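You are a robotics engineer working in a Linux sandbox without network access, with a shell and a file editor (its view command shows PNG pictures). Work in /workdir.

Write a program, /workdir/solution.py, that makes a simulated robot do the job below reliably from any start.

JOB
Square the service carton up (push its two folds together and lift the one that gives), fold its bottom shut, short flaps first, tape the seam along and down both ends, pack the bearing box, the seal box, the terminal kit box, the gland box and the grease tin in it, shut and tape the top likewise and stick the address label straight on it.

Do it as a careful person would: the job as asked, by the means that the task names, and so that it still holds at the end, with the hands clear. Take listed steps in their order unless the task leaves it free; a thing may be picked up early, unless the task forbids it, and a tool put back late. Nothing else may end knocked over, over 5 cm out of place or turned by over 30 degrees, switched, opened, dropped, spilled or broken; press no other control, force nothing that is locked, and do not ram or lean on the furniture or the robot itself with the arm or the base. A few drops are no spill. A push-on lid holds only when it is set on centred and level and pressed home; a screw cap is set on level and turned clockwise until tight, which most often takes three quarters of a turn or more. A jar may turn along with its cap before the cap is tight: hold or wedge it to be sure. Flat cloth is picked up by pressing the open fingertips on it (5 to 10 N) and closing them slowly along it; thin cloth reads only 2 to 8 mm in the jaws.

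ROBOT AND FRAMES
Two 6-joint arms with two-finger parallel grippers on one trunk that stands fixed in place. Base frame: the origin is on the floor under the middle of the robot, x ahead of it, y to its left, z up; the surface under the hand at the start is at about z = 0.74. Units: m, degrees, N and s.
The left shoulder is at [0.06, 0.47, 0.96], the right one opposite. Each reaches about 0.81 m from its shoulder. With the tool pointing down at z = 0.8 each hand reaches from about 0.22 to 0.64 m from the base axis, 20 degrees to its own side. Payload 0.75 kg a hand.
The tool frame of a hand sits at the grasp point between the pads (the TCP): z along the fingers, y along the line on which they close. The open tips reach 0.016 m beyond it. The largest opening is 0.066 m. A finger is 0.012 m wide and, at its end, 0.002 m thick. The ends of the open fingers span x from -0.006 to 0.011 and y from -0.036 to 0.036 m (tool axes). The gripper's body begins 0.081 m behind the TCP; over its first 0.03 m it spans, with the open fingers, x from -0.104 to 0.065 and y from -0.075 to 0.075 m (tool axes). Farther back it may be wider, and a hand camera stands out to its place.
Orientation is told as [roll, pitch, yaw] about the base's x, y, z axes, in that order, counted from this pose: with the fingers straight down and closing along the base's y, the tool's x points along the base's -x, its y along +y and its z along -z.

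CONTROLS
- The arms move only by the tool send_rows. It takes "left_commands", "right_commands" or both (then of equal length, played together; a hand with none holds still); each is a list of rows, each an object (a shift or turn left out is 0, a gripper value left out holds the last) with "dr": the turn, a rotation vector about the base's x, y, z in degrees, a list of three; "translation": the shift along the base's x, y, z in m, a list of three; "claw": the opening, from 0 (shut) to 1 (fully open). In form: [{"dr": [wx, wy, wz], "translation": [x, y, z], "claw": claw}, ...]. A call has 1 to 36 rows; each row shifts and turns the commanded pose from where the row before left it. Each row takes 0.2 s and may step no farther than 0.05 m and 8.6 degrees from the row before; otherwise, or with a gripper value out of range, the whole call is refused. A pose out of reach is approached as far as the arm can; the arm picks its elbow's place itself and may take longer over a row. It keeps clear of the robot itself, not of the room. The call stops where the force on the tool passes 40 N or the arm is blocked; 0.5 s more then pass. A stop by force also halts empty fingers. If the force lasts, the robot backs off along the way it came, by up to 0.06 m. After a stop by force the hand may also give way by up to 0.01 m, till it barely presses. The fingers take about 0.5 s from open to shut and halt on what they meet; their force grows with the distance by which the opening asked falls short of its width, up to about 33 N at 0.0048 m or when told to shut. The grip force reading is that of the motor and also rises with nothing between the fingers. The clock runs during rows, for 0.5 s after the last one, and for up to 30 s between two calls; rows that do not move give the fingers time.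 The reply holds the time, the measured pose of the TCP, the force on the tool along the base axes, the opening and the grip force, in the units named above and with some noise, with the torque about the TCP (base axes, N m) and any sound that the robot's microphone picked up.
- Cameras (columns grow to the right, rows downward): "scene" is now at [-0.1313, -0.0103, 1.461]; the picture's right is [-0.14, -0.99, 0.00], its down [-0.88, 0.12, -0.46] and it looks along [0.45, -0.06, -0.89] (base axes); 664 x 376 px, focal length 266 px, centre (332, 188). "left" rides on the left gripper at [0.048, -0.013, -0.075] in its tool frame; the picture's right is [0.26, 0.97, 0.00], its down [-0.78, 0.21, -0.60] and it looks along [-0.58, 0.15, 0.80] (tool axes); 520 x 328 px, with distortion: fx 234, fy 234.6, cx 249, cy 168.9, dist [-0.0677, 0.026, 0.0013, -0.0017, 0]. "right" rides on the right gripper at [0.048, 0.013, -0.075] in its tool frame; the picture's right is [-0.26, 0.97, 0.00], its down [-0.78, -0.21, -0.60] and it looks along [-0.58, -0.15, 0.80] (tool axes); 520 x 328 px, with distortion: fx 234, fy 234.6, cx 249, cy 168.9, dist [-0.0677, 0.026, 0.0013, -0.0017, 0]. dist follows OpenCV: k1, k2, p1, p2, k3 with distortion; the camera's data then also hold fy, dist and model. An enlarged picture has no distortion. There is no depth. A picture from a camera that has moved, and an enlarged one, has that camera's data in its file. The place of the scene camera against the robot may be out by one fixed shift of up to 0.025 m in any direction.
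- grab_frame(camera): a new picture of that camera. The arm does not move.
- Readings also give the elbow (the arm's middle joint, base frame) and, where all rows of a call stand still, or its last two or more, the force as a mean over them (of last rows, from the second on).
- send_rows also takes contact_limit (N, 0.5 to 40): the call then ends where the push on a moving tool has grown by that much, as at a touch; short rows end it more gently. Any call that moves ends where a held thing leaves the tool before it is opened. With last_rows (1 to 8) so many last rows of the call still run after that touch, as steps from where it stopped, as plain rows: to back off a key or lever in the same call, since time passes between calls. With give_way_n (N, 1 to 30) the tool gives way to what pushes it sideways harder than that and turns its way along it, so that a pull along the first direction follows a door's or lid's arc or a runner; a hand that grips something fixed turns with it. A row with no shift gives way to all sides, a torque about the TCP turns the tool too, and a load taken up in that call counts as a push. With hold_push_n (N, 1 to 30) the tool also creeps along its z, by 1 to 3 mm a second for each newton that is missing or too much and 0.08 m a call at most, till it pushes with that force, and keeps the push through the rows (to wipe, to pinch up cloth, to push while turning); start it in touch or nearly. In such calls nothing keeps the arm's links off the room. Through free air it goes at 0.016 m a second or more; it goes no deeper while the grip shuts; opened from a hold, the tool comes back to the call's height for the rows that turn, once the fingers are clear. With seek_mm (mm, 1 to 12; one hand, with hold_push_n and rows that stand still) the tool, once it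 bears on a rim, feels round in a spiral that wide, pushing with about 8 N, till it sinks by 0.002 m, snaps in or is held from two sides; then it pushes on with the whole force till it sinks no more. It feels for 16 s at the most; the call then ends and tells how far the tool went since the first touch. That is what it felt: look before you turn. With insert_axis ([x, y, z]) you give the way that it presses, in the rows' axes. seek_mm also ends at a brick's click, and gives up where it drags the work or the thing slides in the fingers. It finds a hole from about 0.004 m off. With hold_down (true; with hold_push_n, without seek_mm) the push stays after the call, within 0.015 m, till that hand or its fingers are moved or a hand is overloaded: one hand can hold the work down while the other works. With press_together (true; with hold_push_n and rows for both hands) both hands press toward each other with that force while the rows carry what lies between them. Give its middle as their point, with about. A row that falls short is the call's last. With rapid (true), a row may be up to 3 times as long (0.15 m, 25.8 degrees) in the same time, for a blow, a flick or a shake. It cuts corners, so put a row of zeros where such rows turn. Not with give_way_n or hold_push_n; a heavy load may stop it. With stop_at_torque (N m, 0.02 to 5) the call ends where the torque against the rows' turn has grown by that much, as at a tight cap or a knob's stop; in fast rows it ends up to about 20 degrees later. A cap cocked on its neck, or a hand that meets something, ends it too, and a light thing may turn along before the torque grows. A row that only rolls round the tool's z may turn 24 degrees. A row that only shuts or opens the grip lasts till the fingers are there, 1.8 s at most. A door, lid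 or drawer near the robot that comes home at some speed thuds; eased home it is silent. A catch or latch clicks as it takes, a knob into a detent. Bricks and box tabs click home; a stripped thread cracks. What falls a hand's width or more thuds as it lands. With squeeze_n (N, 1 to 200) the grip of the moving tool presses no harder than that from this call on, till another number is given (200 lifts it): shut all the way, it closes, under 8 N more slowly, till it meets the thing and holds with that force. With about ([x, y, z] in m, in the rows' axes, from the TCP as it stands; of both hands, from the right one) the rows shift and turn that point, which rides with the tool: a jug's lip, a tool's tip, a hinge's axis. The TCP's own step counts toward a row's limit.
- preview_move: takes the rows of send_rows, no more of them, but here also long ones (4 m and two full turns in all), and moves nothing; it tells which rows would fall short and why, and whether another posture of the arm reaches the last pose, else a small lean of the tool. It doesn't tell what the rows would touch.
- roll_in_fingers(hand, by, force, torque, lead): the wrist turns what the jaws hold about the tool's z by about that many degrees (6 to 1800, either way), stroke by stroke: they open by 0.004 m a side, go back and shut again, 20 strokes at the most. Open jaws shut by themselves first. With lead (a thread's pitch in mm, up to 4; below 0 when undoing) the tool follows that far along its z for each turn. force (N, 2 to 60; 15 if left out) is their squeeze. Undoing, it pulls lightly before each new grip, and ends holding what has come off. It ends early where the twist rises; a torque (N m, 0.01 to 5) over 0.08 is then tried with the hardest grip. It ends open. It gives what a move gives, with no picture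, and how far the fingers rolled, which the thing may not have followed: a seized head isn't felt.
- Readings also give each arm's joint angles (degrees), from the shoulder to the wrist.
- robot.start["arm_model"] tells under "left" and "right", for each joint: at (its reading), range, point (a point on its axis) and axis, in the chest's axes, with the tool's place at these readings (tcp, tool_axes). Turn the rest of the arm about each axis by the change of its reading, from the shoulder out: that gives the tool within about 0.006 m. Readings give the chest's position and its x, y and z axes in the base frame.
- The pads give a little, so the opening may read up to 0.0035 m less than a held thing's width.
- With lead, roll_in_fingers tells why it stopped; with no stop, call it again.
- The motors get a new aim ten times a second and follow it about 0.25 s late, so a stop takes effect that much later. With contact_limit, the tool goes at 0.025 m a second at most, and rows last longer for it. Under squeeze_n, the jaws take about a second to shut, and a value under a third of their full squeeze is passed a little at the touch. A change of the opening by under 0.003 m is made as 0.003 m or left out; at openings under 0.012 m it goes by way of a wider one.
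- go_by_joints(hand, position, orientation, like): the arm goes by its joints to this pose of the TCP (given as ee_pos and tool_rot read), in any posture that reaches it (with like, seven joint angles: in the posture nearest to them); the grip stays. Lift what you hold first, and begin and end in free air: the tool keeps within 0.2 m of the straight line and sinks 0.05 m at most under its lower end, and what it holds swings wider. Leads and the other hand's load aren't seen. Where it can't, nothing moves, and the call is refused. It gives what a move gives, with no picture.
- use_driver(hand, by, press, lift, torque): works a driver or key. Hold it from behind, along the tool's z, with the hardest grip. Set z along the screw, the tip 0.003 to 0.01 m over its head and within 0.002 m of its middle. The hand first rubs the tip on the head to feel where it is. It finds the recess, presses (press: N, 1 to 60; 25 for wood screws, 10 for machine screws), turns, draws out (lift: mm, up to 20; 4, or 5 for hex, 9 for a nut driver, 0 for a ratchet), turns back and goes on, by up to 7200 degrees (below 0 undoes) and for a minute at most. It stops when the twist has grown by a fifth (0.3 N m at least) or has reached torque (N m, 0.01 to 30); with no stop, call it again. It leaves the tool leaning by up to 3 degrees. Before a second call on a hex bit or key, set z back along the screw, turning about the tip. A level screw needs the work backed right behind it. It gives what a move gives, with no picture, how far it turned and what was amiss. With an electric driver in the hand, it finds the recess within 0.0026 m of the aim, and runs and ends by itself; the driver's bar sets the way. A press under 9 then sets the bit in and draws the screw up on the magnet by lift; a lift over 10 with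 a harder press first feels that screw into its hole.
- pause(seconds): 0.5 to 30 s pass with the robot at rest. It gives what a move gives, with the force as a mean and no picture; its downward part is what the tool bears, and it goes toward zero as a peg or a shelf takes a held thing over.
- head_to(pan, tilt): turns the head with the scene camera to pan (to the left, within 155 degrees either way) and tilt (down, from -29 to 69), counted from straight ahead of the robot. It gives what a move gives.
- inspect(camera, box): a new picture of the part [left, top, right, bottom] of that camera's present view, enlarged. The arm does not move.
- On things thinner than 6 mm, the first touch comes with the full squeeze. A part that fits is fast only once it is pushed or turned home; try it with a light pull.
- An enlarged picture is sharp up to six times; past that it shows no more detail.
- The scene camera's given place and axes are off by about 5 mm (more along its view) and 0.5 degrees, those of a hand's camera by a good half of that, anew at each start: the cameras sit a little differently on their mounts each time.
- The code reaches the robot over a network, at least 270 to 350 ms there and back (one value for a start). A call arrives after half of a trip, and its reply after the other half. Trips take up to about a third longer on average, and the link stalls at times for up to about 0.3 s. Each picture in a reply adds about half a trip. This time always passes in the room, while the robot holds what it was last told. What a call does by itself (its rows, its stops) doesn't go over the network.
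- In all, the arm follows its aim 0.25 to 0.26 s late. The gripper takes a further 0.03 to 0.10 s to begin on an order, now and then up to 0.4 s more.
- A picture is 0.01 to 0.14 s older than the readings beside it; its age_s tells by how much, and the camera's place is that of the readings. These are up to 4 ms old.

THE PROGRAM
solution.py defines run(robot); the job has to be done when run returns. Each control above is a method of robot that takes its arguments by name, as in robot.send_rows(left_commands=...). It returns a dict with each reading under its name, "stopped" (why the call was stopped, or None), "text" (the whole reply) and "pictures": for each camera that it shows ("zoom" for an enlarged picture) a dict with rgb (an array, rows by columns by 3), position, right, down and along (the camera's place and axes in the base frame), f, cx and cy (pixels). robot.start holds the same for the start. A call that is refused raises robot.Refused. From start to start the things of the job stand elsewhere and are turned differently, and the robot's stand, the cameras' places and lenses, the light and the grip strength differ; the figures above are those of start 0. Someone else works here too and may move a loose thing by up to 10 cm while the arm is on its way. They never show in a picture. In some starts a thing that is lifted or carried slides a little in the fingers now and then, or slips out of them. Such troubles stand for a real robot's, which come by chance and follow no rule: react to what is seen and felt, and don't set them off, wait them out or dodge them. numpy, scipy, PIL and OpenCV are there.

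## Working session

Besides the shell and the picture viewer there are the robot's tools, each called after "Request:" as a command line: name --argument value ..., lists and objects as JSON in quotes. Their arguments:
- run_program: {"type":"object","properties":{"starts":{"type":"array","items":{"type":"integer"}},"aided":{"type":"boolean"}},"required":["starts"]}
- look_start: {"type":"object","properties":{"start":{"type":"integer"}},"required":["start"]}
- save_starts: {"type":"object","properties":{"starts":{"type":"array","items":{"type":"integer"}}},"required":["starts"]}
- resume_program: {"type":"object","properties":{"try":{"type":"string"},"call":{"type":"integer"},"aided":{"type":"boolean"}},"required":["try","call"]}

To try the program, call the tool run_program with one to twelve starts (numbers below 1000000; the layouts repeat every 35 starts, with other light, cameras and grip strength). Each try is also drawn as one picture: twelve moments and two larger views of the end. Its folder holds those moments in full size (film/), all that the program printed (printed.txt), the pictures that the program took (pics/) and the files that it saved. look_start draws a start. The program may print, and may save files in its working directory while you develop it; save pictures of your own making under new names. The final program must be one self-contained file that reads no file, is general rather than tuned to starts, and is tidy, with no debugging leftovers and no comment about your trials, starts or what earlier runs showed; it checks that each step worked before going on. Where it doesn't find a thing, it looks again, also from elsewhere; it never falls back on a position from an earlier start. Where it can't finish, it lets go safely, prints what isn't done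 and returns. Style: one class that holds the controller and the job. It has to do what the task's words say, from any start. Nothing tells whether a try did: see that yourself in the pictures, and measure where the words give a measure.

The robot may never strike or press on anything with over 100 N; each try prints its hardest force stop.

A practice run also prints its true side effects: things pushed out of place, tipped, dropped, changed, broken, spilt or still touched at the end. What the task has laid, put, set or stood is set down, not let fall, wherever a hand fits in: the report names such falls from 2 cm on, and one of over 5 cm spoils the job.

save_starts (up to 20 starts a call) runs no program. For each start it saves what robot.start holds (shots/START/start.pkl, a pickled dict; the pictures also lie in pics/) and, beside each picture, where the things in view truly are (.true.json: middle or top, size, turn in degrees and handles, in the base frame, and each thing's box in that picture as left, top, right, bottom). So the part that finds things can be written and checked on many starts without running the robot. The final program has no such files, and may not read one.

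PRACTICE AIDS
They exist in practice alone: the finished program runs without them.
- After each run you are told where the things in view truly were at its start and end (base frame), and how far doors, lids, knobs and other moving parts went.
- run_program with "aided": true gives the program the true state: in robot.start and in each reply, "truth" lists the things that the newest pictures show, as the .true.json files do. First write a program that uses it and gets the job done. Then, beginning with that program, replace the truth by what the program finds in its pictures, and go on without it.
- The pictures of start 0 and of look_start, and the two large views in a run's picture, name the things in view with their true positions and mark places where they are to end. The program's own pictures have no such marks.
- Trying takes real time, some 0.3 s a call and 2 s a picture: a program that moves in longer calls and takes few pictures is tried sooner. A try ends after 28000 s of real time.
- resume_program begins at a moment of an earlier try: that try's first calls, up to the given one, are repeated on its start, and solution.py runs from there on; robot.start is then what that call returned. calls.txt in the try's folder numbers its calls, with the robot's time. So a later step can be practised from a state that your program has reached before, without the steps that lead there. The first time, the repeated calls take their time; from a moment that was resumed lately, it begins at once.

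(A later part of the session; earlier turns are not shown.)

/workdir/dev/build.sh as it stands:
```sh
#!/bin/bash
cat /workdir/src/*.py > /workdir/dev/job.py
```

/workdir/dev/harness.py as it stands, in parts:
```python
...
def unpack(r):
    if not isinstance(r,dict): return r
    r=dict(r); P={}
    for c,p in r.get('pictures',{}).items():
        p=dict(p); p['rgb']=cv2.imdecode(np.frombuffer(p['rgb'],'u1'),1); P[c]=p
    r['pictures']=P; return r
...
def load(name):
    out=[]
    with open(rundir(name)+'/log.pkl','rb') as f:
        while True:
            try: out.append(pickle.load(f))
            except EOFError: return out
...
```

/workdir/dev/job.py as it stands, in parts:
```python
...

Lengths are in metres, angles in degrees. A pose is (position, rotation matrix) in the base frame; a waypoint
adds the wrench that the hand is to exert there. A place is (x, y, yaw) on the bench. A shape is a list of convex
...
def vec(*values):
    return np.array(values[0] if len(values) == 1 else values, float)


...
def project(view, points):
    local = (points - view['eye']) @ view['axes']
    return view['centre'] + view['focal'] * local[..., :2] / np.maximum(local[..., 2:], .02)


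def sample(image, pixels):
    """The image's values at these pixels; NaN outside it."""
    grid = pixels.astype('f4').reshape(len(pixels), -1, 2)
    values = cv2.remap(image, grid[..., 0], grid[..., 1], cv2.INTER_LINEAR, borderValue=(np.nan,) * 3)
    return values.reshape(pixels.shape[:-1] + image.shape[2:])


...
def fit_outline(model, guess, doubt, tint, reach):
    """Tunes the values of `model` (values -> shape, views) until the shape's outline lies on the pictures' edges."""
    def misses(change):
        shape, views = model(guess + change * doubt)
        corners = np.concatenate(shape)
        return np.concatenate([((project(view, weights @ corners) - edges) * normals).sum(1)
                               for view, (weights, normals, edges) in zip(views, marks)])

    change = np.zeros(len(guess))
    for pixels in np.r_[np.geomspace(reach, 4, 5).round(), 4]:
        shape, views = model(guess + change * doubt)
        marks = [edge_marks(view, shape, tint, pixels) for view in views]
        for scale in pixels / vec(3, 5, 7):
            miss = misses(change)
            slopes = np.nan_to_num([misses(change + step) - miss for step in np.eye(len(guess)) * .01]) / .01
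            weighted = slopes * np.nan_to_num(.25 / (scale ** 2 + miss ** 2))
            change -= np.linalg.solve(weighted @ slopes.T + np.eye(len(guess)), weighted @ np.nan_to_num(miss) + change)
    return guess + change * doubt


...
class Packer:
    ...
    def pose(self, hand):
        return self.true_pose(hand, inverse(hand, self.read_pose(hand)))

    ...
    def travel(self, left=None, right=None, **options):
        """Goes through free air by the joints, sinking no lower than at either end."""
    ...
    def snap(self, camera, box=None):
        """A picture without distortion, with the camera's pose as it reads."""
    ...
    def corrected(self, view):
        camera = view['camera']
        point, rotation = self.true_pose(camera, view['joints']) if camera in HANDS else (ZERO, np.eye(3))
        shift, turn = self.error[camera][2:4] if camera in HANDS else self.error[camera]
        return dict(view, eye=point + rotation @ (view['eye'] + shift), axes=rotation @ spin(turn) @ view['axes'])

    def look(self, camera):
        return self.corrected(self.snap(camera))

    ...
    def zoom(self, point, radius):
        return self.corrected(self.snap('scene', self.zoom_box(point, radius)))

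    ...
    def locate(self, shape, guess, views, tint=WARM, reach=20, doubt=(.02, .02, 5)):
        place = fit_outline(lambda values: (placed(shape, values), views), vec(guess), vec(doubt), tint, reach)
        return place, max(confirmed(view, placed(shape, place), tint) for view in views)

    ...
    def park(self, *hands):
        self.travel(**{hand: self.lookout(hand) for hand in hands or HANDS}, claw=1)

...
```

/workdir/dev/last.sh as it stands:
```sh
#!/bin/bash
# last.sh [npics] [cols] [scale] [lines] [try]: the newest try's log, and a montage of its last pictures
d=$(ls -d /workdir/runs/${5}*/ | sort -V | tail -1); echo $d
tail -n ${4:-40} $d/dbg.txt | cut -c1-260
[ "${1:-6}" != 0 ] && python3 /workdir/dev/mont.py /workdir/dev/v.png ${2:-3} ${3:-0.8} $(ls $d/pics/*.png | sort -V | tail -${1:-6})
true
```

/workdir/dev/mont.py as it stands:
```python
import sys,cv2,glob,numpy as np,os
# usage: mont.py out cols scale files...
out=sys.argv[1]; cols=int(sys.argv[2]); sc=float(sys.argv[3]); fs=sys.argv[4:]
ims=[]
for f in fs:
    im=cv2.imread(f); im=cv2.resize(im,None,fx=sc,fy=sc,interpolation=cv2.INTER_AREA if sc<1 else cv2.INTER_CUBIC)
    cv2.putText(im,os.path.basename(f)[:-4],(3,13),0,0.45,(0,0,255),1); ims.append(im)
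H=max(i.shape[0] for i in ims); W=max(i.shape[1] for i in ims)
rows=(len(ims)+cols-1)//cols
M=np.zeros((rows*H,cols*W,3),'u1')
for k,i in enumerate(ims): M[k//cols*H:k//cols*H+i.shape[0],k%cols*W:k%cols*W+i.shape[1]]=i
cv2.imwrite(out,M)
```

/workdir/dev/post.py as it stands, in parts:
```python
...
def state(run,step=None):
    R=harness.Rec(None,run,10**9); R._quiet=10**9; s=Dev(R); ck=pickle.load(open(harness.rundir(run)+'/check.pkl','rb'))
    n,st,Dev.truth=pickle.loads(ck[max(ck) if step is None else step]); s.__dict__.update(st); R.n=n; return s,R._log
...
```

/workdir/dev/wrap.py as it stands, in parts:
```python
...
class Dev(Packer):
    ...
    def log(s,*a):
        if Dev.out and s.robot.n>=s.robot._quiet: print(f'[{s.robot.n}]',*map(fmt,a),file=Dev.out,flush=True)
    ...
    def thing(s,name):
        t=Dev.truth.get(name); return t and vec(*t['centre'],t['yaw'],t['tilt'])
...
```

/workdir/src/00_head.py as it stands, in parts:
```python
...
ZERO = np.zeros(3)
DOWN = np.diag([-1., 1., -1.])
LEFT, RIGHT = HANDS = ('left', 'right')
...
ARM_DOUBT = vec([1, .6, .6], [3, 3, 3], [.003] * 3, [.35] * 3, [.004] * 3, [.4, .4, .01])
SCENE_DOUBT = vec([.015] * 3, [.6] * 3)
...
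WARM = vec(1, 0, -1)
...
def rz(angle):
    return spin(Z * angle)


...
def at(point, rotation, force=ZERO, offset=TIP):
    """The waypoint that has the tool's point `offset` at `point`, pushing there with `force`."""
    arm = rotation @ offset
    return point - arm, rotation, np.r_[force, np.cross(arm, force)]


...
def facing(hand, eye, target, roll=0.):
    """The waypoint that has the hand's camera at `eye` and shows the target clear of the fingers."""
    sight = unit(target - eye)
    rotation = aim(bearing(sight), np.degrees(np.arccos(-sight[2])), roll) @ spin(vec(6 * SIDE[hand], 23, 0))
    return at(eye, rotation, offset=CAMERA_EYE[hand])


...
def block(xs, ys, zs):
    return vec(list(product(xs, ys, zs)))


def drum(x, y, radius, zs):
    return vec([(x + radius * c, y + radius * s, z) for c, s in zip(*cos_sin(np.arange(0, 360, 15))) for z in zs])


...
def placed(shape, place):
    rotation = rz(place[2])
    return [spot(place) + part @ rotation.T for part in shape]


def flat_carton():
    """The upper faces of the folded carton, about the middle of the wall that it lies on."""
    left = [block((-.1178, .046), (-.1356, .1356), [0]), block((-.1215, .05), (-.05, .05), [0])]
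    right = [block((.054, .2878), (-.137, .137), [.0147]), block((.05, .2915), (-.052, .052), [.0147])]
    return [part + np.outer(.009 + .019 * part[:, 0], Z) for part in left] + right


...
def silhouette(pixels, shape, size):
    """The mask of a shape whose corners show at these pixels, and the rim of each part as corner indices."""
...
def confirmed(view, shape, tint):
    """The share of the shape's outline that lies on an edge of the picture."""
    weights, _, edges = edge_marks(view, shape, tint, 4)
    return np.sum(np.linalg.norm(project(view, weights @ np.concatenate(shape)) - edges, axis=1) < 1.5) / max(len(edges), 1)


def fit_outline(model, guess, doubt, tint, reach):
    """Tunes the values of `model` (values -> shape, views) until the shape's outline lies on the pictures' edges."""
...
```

View /workdir/dev/v.png

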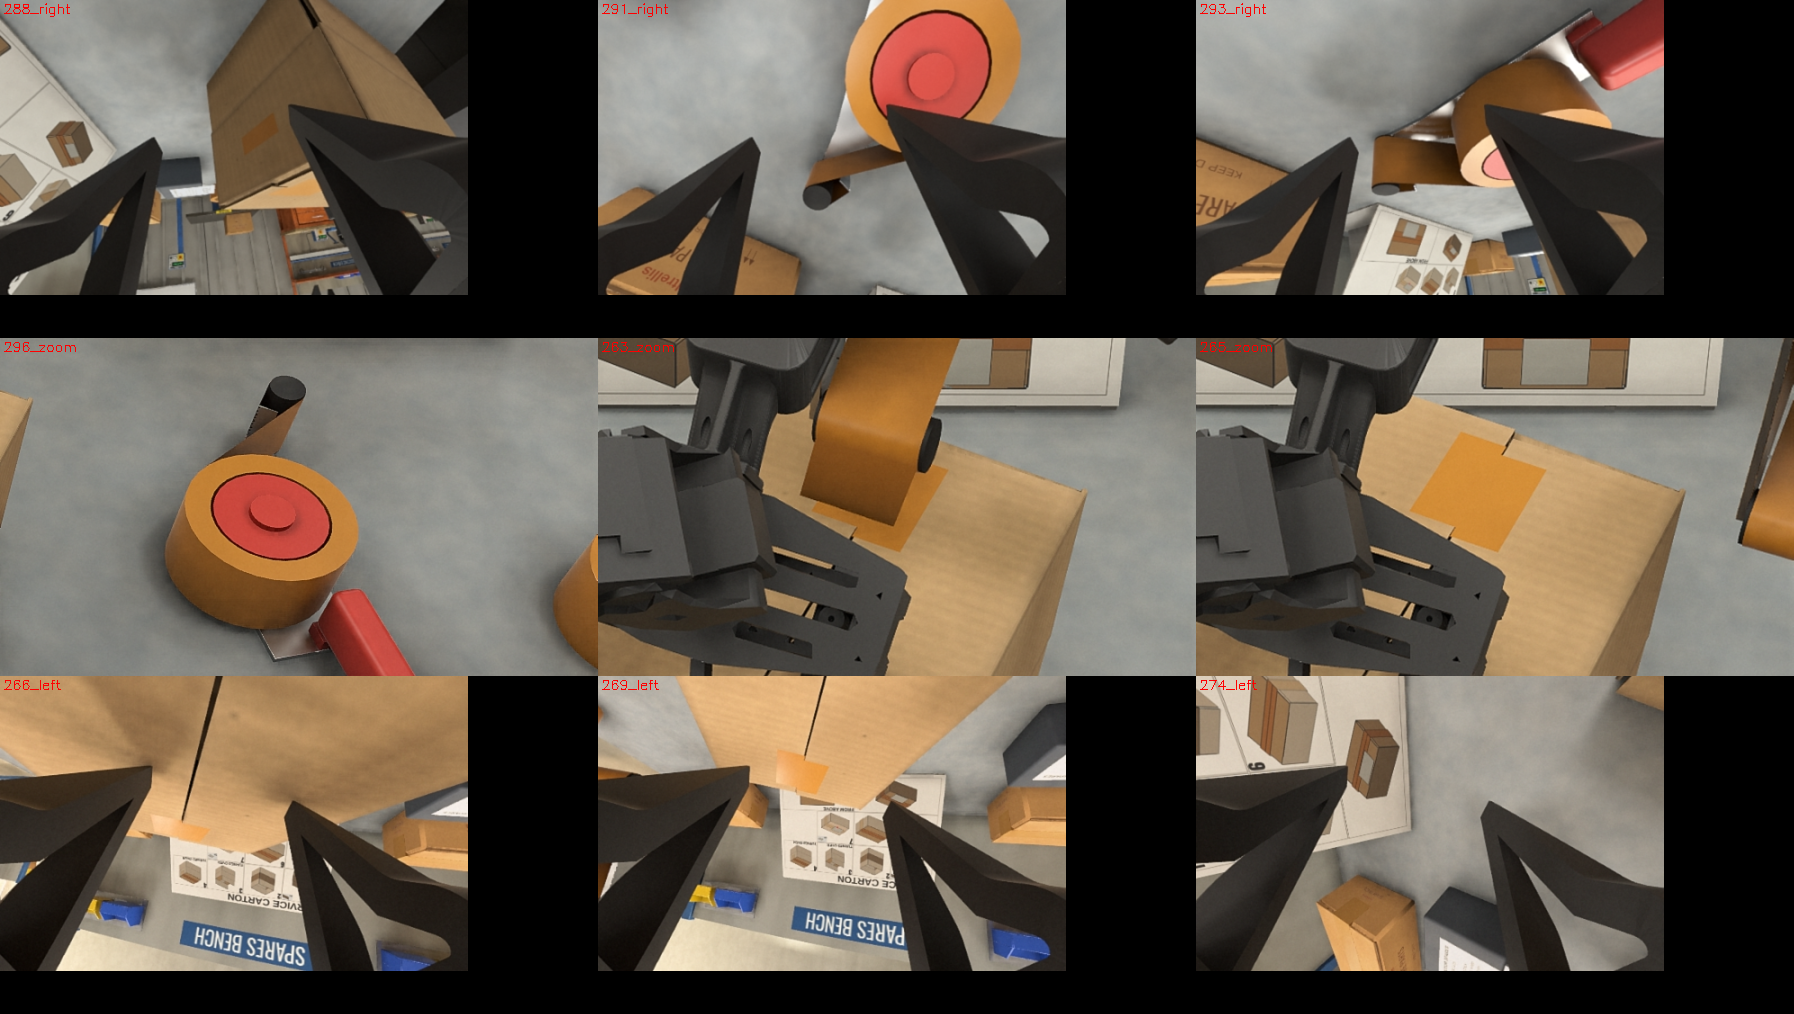

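```bash
cd /workdir && python3 - <<'EOF'
import json,glob
for n in range(25):
    T={}
    for f in glob.glob(f'shots/{n}/pics/*.true.json'):
        d=json.load(open(f)); d=d if isinstance(d,list) else d.get('things',d)
        for t in d: T[t['name']]=t
    g=T.get('red tape gun'); print(n, g and (g['centre'],g['yaw'],g.get('handles')), [k for k in T if 'gun' in k or 'roll' in k], T.get('grease tin',{}).get('centre'))
print(g)
EOF
cat dev/post.py dev/dry.py
```

```text
0 None [] [0.404, -0.306, 0.758]
1 None [] [0.256, -0.391, 0.758]
2 None [] [0.361, -0.211, 0.758]
3 None [] [0.258, -0.345, 0.758]
4 None ['parcel tape roll'] [0.282, -0.336, 0.758]
5 None ['parcel tape roll'] [0.47, -0.403, 0.758]
6 None ['parcel tape roll'] [0.303, -0.321, 0.758]
7 None [] [0.308, -0.379, 0.758]
8 None ['parcel tape roll'] [0.309, -0.328, 0.758]
9 None [] [0.256, -0.265, 0.758]
10 None ['parcel tape roll'] [0.3, -0.436, 0.758]
11 None [] [0.22, -0.37, 0.758]
12 None ['parcel tape roll'] [0.269, -0.336, 0.758]
13 None ['parcel tape roll'] [0.313, -0.384, 0.758]
14 None [] [0.37, -0.42, 0.758]
15 None ['parcel tape roll'] [0.406, -0.241, 0.758]
16 None [] [0.37, -0.42, 0.758]
17 None [] [0.242, -0.312, 0.758]
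18 None ['parcel tape roll'] [0.258, -0.236, 0.758]
19 None ['parcel tape roll'] [0.37, -0.37, 0.758]
20 None [] [0.255, -0.371, 0.758]
21 None [] [0.32, -0.32, 0.758]
22 None ['parcel tape roll'] [0.307, -0.217, 0.758]
23 None ['parcel tape roll'] [0.27, -0.32, 0.758]
24 None [] [0.32, -0.32, 0.758]
None
"helpers for looking at a try afterwards"
import sys; sys.path.insert(0,'/workdir/dev')
exec(open('/workdir/dev/job.py').read()+open('/workdir/dev/wrap.py').read())
def state(run,step=None):
    R=harness.Rec(None,run,10**9); R._quiet=10**9; s=Dev(R); ck=pickle.load(open(harness.rundir(run)+'/check.pkl','rb'))
    n,st,Dev.truth=pickle.loads(ck[max(ck) if step is None else step]); s.__dict__.update(st); R.n=n; return s,R._log
def upto(s,L,n):
    for _,_,r in L[:n+1]:
        if isinstance(r,dict):
            s.reading.update(r)
            for t in r.get('truth') or []: Dev.truth[t['name'].replace('service carton','c').strip()]=t
"""Kinematic dry run: every step on a robot that follows exactly, over all known layouts; reports reach and joint margins."""
import sys,glob,json,subprocess; sys.path.insert(0,'/workdir/dev'); subprocess.run('/workdir/dev/build.sh')
from job import *
np.set_printoptions(precision=3,suppress=True,linewidth=250)
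import pickle
def layouts():
    out={}
    for s in range(25):
        T={}
        for f in glob.glob(f'/workdir/shots/{s}/pics/*.true.json'):
            j=json.load(open(f))
            for t in (j if isinstance(j,list) else j.get('things',j.get('truth'))): T[t['name']]=t
        out[s]=T
    return out
class Dry(Packer):
    def __init__(s,T):
        class R: start={h+k:v for h in HANDS for k,v in(('_ee_pos',[.3,.3*SIDE[h],1.05]),('_tool_rot',[0,0,0]))}
        Packer.__init__(s,R); s.T=T; s.seen={}; s.step=''; s.pushed=dict.fromkeys(HANDS,ZERO); s.jaws=dict.fromkeys(HANDS,.066)
    def log(s,*a,**k): pass
    note=drawn=log
    def call(s,*a,**k): return {}
    def pose(s,h): return s.goal[h][:2]
    def opening(s,h): return .004
    def lead(s,h,w,way):
        q=s.joints(h,w); m=np.minimum(q-JOINT_LOW,JOINT_HIGH-q); r=s.seen.setdefault((s.step,h),[0,999,0,0]); r[0]=max(r[0],stretch(h,w))
        if np.isnan(q).any(): raise Trouble(f'{h} out of reach {w[0]} {stretch(h,w):.3f}')
        if m.min()<r[1]: r[1:3]=m.min(),(m.argmin()+1)*np.sign(q[m.argmin()]-60)
        r[3]=max(r[3],(w[0]+HULL@w[1].T)[:,0].max()); return w[:2]
    def send(s,ticks,claws,options):
        for h,st in ticks[-1].items(): s.goal[h],s.last_way[h],s.command[h]=st
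    def settle(s,*a,**k): pass
    def feel(s,*a,**k): pass
    def find_carton(s,shape,guess,doubt): s.park(); return vec(guess)
    def find_flat(s): t=s.T['service carton']; return vec(*t['centre'][:2],t['yaw'])
    def snap(s,*a): return None
    def zoom_box(s,*a): return None
    def fit_errors(s,p,v): return p,[1]
    def lag(s,h): return rz(s.carton[2])@X*-.007 if s.step.startswith('square') else ZERO
if __name__=='__main__':
    import importlib,os
    if os.path.exists('/workdir/dev/dry_more.py'): exec(open('/workdir/dev/dry_more.py').read())
    worst={}; only=[int(x) for x in sys.argv[2:]]; first=int(sys.argv[1]) if len(sys.argv)>1 else 0
    for n,T in layouts().items():
        if 'service carton' not in T or (only and n not in only): continue
        s=Dry(T)
        for i,(name,step) in enumerate(s.steps()):
            s.step=name
            try: step()
            except Trouble as e:
                import traceback; print(n,name,e,[f.lineno for f in traceback.extract_tb(e.__traceback__)][1:3]); break
        names=[x[0] for x in s.steps()]
        for k,r in s.seen.items():
            if names.index(k[0])<first: continue
            w=worst.setdefault(k,[(0,),(999,),(0,)]); w[0]=max(w[0],(round(r[0],3),n)); w[1]=min(w[1],(round(r[1]),int(r[2]),n)); w[2]=max(w[2],(round(r[3],2),n))
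    for k,w in worst.items(): print(f'{k[0]:32}{k[1]:6}','stretch %.3f (%d)'%w[0],'margin %d q%d (%d)'%w[1],'x %.2f (%d)'%w[2])
```

```bash
cd /workdir && python3 - <<'EOF'
import cv2,numpy as np,pickle,sys
sys.path.insert(0,'dev')
from job import *
ims=[]
for n in range(25):
    st=pickle.load(open(f'shots/{n}/start.pkl','rb')); p=st['pictures']['scene']
    v=dict(rgb=p['rgb'].astype('f4'),eye=vec(p['position']),axes=np.c_[p['right'],p['down'],p['along']],focal=vec(p['f'],p['f']),centre=vec(p['cx'],p['cy']))
    xs=np.arange(.8,.15,-.0025); ys=np.arange(.1,-.8,-.0025)
    G=np.dstack([*np.meshgrid(xs,ys,indexing='ij'),np.full((len(xs),len(ys)),.77)])
    im=np.nan_to_num(sample(v['rgb'],project(v,G)))[:,:,::-1].astype('u1').copy()
    for x in (.3,.5,.7): cv2.line(im,(0,int((.8-x)/.0025)),(8,int((.8-x)/.0025)),(0,255,0),1)
    for y in (0,-.2,-.4,-.6): cv2.line(im,(int((.1-y)/.0025),0),(int((.1-y)/.0025),8),(0,255,0),1)
    cv2.putText(im,str(n),(5,25),0,.7,(0,0,255),2); ims.append(im)
cv2.imwrite('dev/v.png',np.vstack([np.hstack(ims[i:i+5]) for i in range(0,25,5)]))
EOF
```

```text
(no output)
```

View /workdir/dev/v.png

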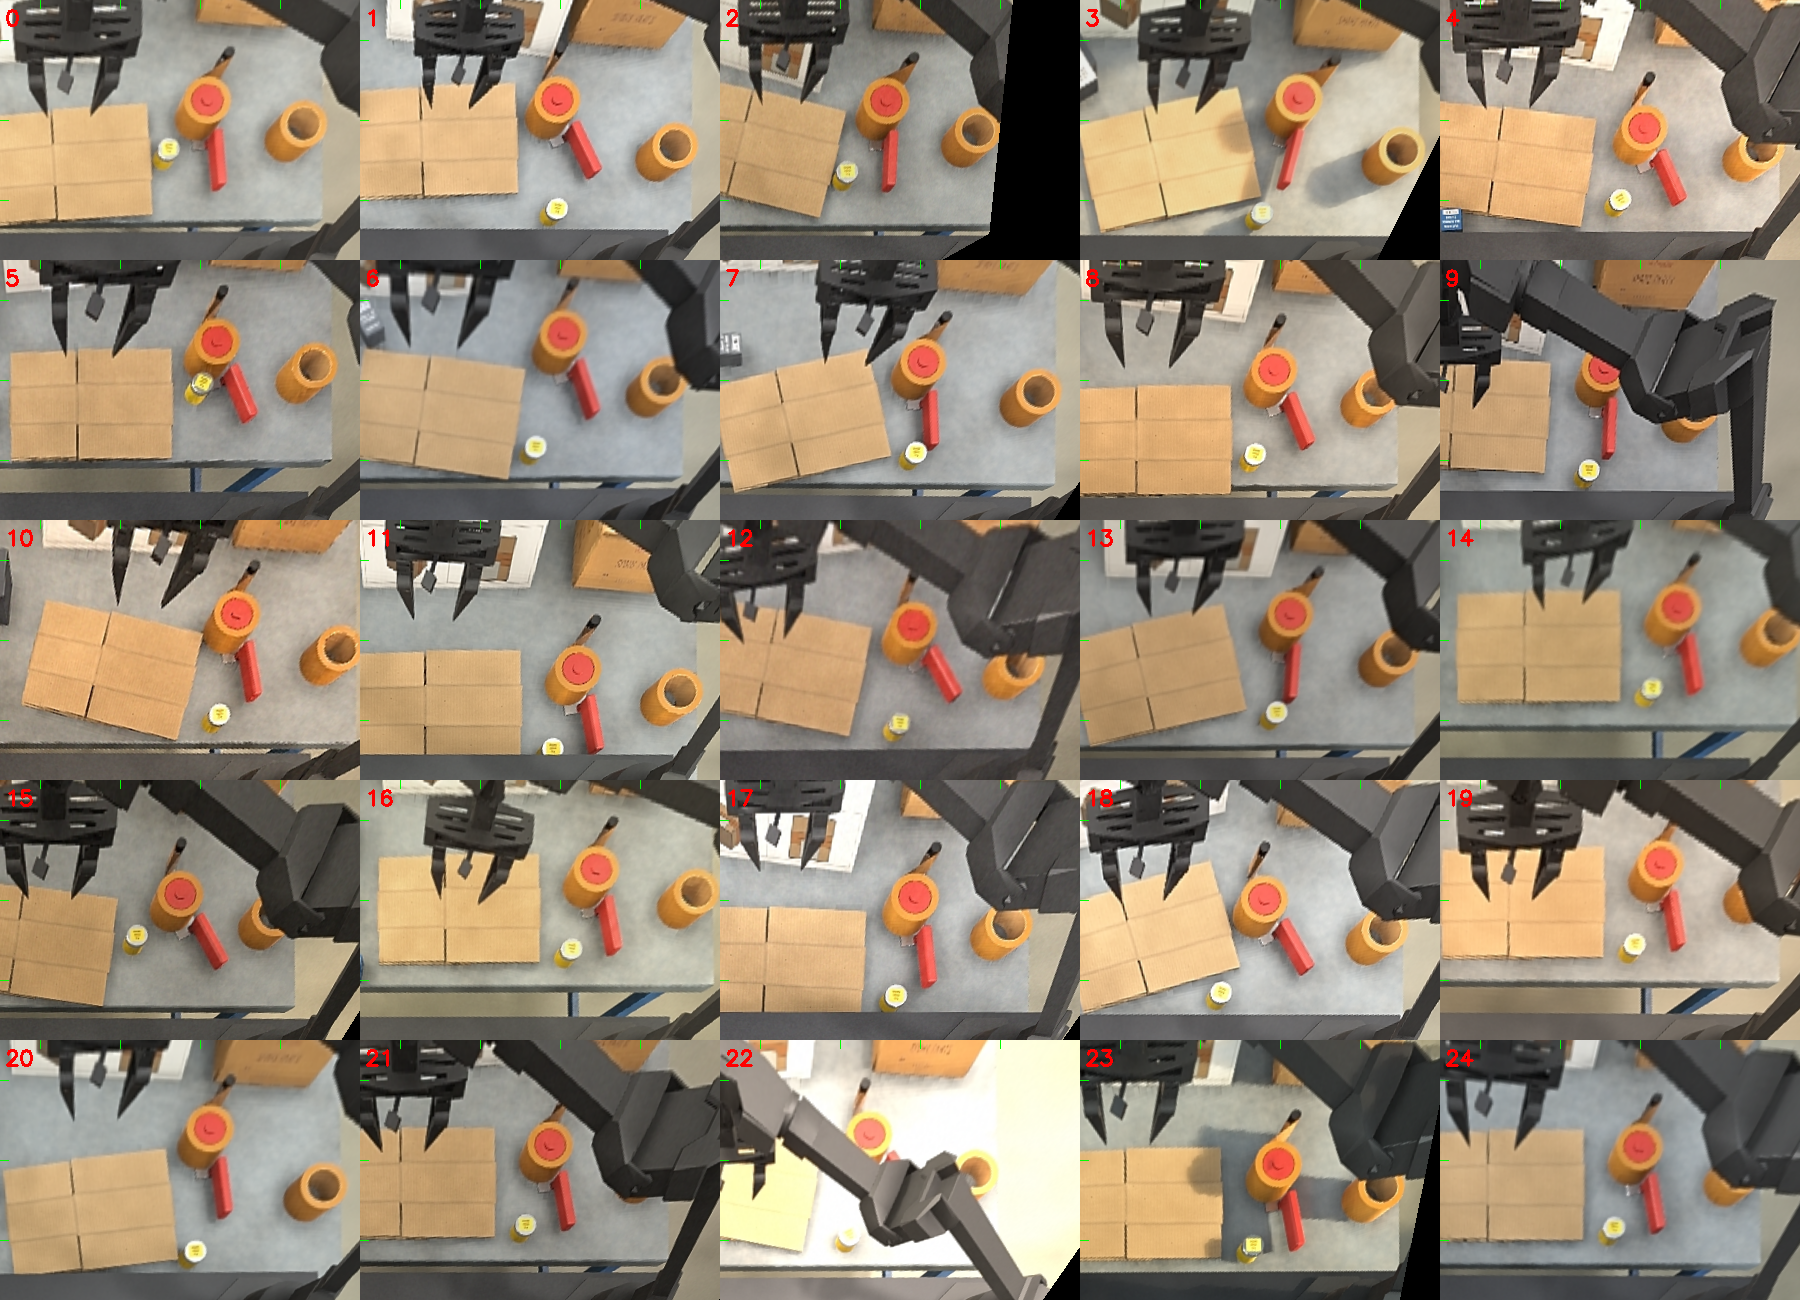

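```bash
cd /workdir && cat > dev/x1.py <<'EOF'
def survey(self):
    t=vec(.464,-.386,.77)
    self.zoom(t,.17); self.log(self.thing('red tape gun'), Dev.truth.get('red tape gun'))
    for eye,roll in (((.33,-.42,1.0),0),((.45,-.56,.98),0),((.36,-.28,.98),0)):
        self.travel(right=facing(RIGHT,vec(eye),t,roll),rest=3); self.look(RIGHT); self.log(self.thing('red tape gun'))
    self.travel(right=at(vec(.42,-.41,.85),rz(10)@DOWN),rest=3,claw=.75); self.look(RIGHT); self.zoom(t,.17)
    self.park(RIGHT)
old=Dev.steps
Dev.steps=lambda s: old(s)+[('survey',lambda: survey(s))]
EOF
python3 dev/go.py 065 7 -x dev/x1.py
```

```text
(228, 'end of log')
resume 065_start21 228
```

Request:
resume_program --try "065_start21" --call 228 --aided true

```text
start 21: the program ran to its end; ended at 465 s after 11 calls; force stops 0; side effects: sp carton back bottom is still touched; sp carton front bottom is still touched; picture: runs/066_start21/film.png
truly, at the start (base frame, m): service carton middle [0.44, 0.035, 0.742], turned -90.0 degrees; bearing box middle [0.418, 0.226, 0.757], turned -71.0 degrees; service carton inside top [0.395, 0.035, 0.828], turned -90.0 degrees; seal box middle [0.474, 0.336, 0.752], turned 170.0 degrees; terminal kit box middle [0.316, 0.41, 0.758], turned 76.0 degrees; gland box middle [0.322, 0.205, 0.756], turned 61.0 degrees; grease tin middle [0.32, -0.32, 0.758], turned -90.0 degrees; address label middle [0.59, 0.28, 0.815], turned -90.0 degrees; service carton front bottom flap middle [0.346, 0.035, 0.742], turned to 0.0 degrees (shut 90.0, open 0.0); service carton left bottom flap middle [0.35, 0.07, 0.749], turned to 0.0 degrees (shut 90.0, open 0.0); service carton back bottom flap middle [0.346, -0.135, 0.752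], turned to 0.0 degrees (shut 90.0, open 0.0); service carton left wall middle [0.44, 0.07, 0.749], turned to 2.0 degrees (shut 90.0, open 0.0); service carton back wall middle [0.44, -0.135, 0.752], turned to 178.0 degrees (shut 90.0, open 0.0); label feeder middle [0.616, 0.28, 0.777], turned -90.0 degrees; service carton left top flap middle [0.53, 0.07, 0.749], turned to 0.0 degrees (shut 90.0, open 0.0); service carton front top flap middle [0.534, 0.035, 0.742], turned to 0.0 degrees (shut 90.0, open 0.0)
truly, at the end (base frame, m): service carton middle [0.351, -0.138, 0.876], turned -26.0 degrees; bearing box middle [0.418, 0.226, 0.757], turned -71.0 degrees; service carton inside top [0.388, -0.06, 0.921], turned -26.0 degrees; seal box middle [0.474, 0.336, 0.752], turned 170.0 degrees; terminal kit box middle [0.316, 0.41, 0.758], turned 76.0 degrees; gland box middle [0.321, 0.208, 0.756], turned 62.0 degrees; grease tin middle [0.32, -0.32, 0.758], turned -90.0 degrees; address label middle [0.59, 0.28, 0.815], turned -90.0 degrees; service carton left bottom flap middle [0.319, -0.029, 0.922], turned to 91.5 degrees (shut 90.0, open 0.0); service carton front bottom flap middle [0.37, -0.099, 0.926], turned to 90.3 degrees (shut 90.0, open 0.0); service carton back bottom flap middle [0.413, -0.023, 0.926], turned to 90.3 degrees (shut 90.0, open 0.0); service carton left wall middle [0.281, -0.008, 0.876], turned to 87.8 degrees (shut 90.0, open 0.0); service carton back wall middle [0.431, 0.016, 0.876], turned to 92.2 degrees (shut 90.0, open 0.0); service carton right bottom flap middle [0.463, -0.094, 0.921], turned to 91.6 degrees (shut 90.0, open 0.0); service carton left top flap middle [0.281, -0.008, 0.786], turned to 0.0 degrees (shut 90.0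, open 0.0); service carton right wall middle [0.501, -0.113, 0.876], turned to 87.8 degrees (shut 90.0, open 0.0)
truly, parts that move: service carton front bottom flap turns from 90 (shut) to 0 (open) degrees: 0 at the start, -1 to 90.3 on the way, 90.3 at the end; service carton left bottom flap turns from 90 (shut) to 0 (open) degrees: 0 at the start, -19.2 to 150.1 on the way, 91.5 at the end; service carton back bottom flap turns from 90 (shut) to 0 (open) degrees: 0 at the start, -1.5 to 90.3 on the way, 90.3 at the end; service carton left wall turns from 90 (shut) to 0 (open) degrees: 2 at the start, 2 to 87.9 on the way, 87.8 at the end; service carton back wall turns from 90 (shut) to 0 (open) degrees: 178 at the start, 92.2 to 178 on the way, 92.2 at the end; service carton left top flap turns from 90 (shut) to 0 (open) degrees: 0 at the start, 0 to 0 on the way, 0 at the end; service carton front top flap turns from 90 (shut) to 0 (open) degrees: 0 at the start, 0 to 2.2 on the way, 2.2 at the end; service carton right bottom flap turns from 90 (shut) to 0 (open) degrees: -19.6 at the start, -19.6 to 150.4 on the way, 91.6 at the end
```

```bash
cd /workdir && dev/last.sh 6 3 1 10
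```

```text
/workdir/runs/066_start21/
[228] STEP 7 survey t 438.6
[229] [464m -386m 769m 10 0] name:red tape gun centre:[464m -386m 769m] size:[307m 125m 58m] yaw:10 tilt:0 foot_top_z:[740m 798m] handles:[375m -419m 769m]
[231] [464m -386m 769m 10 0]
[233] [464m -386m 769m 10 0]
[235] [464m -386m 769m 10 0]
[239] END t 464.7
```

View /workdir/dev/v.png

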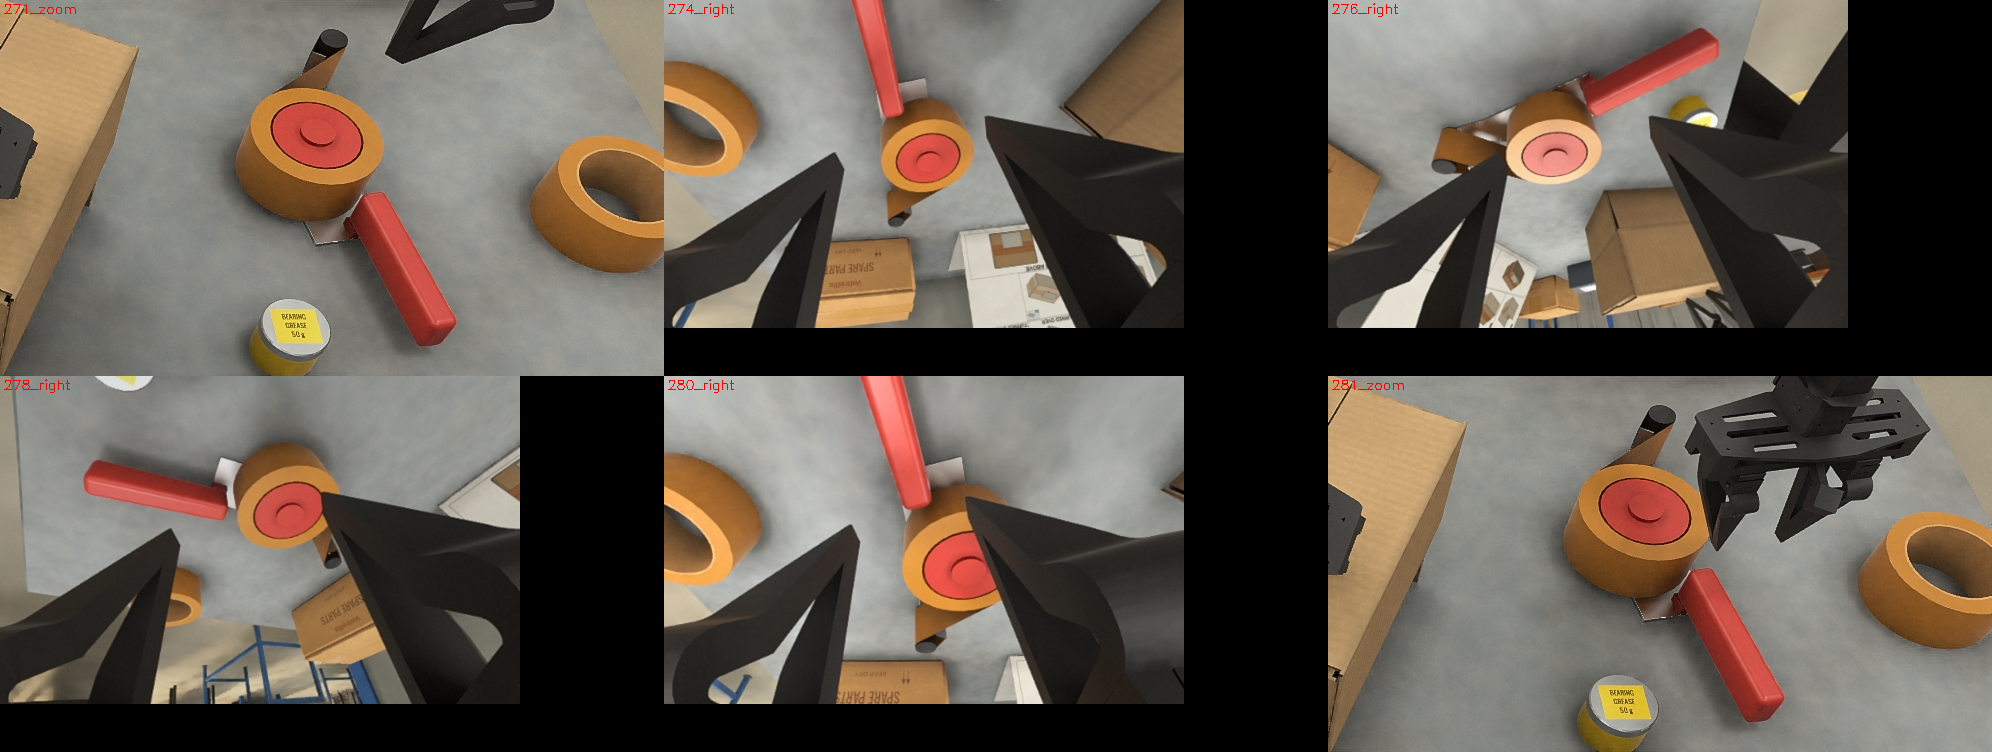

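```bash
cd /workdir && cat >> dev/post.py <<'EOF'
def views(s,L,a,b=10**9):
    "corrected views of the picture calls a..b, by call number"
    out={}
    class F:
        Refused=harness.OffRefused; n=0; _quiet=1
        def __getattr__(f,k): return lambda **kw: harness.unpack(cur[2])
    s.robot=F()
    for n,cur in enumerate(L):
        if n>b: break
        if isinstance(cur[2],dict): s.reading.update(cur[2])
        if n>=a and cur[0] in('grab_frame','inspect'):
            out[n]=s.corrected(s.snap(cur[1]['camera'],cur[1].get('box'))); out[n]['hands']={h:s.pose(h) for h in HANDS}; out[n]['truth']={t['name']:t for t in cur[2].get('truth') or []}
    return out
def overlay(V,shapes,out='/workdir/dev/v.png',cols=3,scale=1):
    ims=[]
    for v,shape in zip(V,shapes if isinstance(shapes[0],list) else [shapes]*len(V)):
        im=cv2.resize(np.nan_to_num(v['rgb'])[:,:,::-1].astype('u1'),None,fx=scale,fy=scale,interpolation=cv2.INTER_CUBIC); px=(project(v,np.concatenate(shape))+.5)*scale-.5
        for rim in silhouette(px,shape,im.shape[:2])[1]: cv2.polylines(im,[(px[rim]*16).astype('i4')],True,(255,0,255),1,cv2.LINE_AA,4)
        c=np.zeros((int(376*scale),int(664*scale),3),'u1'); c[:im.shape[0],:im.shape[1]]=im[:c.shape[0],:c.shape[1]]; ims.append(c)
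    ims+=[ims[0]*0]*(-len(ims)%cols); cv2.imwrite(out,np.vstack([np.hstack(ims[i:i+cols]) for i in range(0,len(ims),cols)]))
EOF
cat > dev/t_gun.py <<'EOF'
from post import *
s,L=state('066'); V=list(views(s,L,229).values())
def shape(p):
    return [drum(p[0],p[1],p[2],(p[3],p[4])),block(p[5:7],p[7:9],p[9:11])]
g=vec(.037,.0075,.055,.006,.054,-.1535,-.03,-.028,-.006,.014,.044)
P=vec(.464,-.386,10)
p=fit_outline(lambda p:(placed(shape(p),P),V),g,np.ones(11)*.004,WARM,12); print(p*1e3)
print([confirmed(v,placed(shape(p),P),WARM) for v in V])
for v in V: print(s.locate(shape(p),P+(.006,-.005,2),[v]))
overlay(V,placed(shape(p)+[drum(.142,-.051,.012,(.003,.055)),drum(p[0],p[1],.038,(.054,.055))],P))
EOF
cd dev && python3 t_gun.py
```

```text
[  36.979    8.902   53.775    7.766   57.074 -151.511  -22.929  -29.179   -8.523   19.119   46.273]
[np.float64(0.9795918367346939), np.float64(0.967741935483871), np.float64(0.8533333333333334), np.float64(0.9012345679012346), np.float64(0.8191489361702128), np.float64(0.9081632653061225)]
(array([ 0.464, -0.386, 10.087]), np.float64(0.9897959183673469))
(array([ 0.465, -0.386, 10.096]), np.float64(0.9682539682539683))
(array([ 0.464, -0.385, 10.402]), np.float64(0.8933333333333333))
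(array([ 0.464, -0.386, 10.106]), np.float64(0.9259259259259259))
(array([ 0.464, -0.386, 10.033]), np.float64(0.8043478260869565))
(array([ 0.464, -0.386, 10.132]), np.float64(0.9081632653061225))
```

View /workdir/dev/v.png

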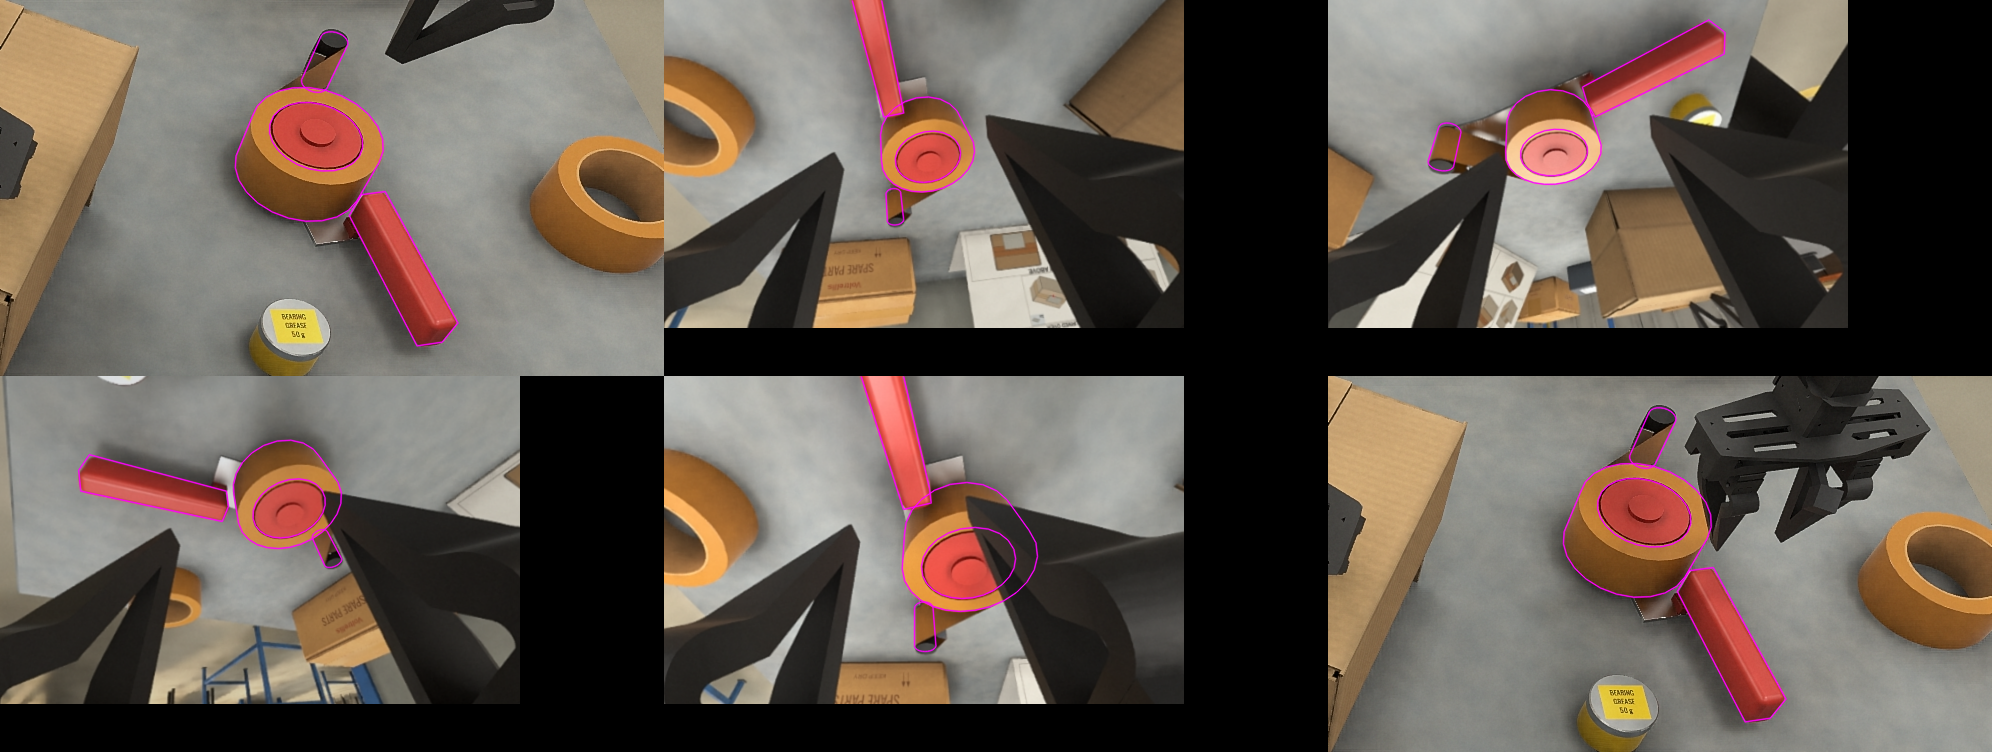

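```bash
cd /workdir/dev && cat > t_cal2.py <<'EOF'
from post import *
s,L=state('066'); s0,_=state('066',1)
class F:
    Refused=harness.OffRefused; n=0; _quiet=1
    def __getattr__(f,k): return lambda **kw: harness.unpack(cur[2])
s.robot=F(); raw={}
for n,cur in enumerate(L):
    if isinstance(cur[2],dict): s.reading.update(cur[2])
    if cur[0] in('grab_frame','inspect') and (n<46 or n>228): raw[n]=s.snap(cur[1]['camera'],cur[1].get('box'))
cal=[v for n,v in raw.items() if 4<n<46]; gun=[v for n,v in raw.items() if n>228]
def shape(p): return [drum(p[0],p[1],p[2],(p[3],p[4])),block(p[5:7],p[7:9],p[9:11])]
def model(values):
    rows=values.reshape(-1,3); s.error={LEFT:rows[1:7],RIGHT:rows[7:13],'scene':rows[13:15]}
    return placed([part*(1+rows[15]*(1,1,0)) for part in flat_carton()],rows[0]),[s.corrected(v) for v in cal]
E=dict(s.error)
for d in (1e-6,.02):
    guess=np.r_[[s0.carton],E[LEFT],E[RIGHT],E['scene'],[ZERO]].ravel()
    # prior about zero
    g0=guess.copy(); g0[3:]=0
    v=fit_outline(model,g0,np.r_[[(.03,.03,3)],ARM_DOUBT,ARM_DOUBT,SCENE_DOUBT,[(d,d,d)]].ravel(),WARM,45); model(v); print(v.reshape(-1,3)[[0,5,11,13,15]]*1e3)
    V=[s.corrected(x) for x in gun]; P=vec(.464,-.386,10)
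    print(fit_outline(lambda p:(placed(shape(p),P),V),vec(.037,.0075,.055,.006,.054,-.1535,-.03,-.028,-.006,.014,.044),np.ones(11)*.004,WARM,12)*1e3)
EOF
python3 t_cal2.py; grep bench ../runs/06[01]*/dbg.txt
```

```text
[[   436.585     34.423 -89463.173]
 [     3.219      0.943      1.534]
 [    -2.797     -0.244      3.291]
 [    -5.047    -10.488     -2.433]
 [     0.        -0.         0.   ]]
[  36.733    8.757   53.767    7.745   57.085 -151.754  -23.166  -29.317   -8.66    19.124   46.275]
[[   436.735     34.574 -89462.891]
 [     3.267      1.204      1.339]
 [    -2.72      -0.511      3.237]
 [    -6.854    -10.494      0.237]
 [     3.636      3.397      0.   ]]
[  36.22     8.354   53.766    8.582   58.118 -152.652  -23.467  -29.993   -9.032   20.064   46.696]
../runs/060_start21/dbg.txt:[51] bench [-132m 1.6m 6.2m] [305m -2.4m 4.1m]
../runs/061_start21/dbg.txt:[54] bench [-134m 0m 4m] [304m -2m 4m]
```

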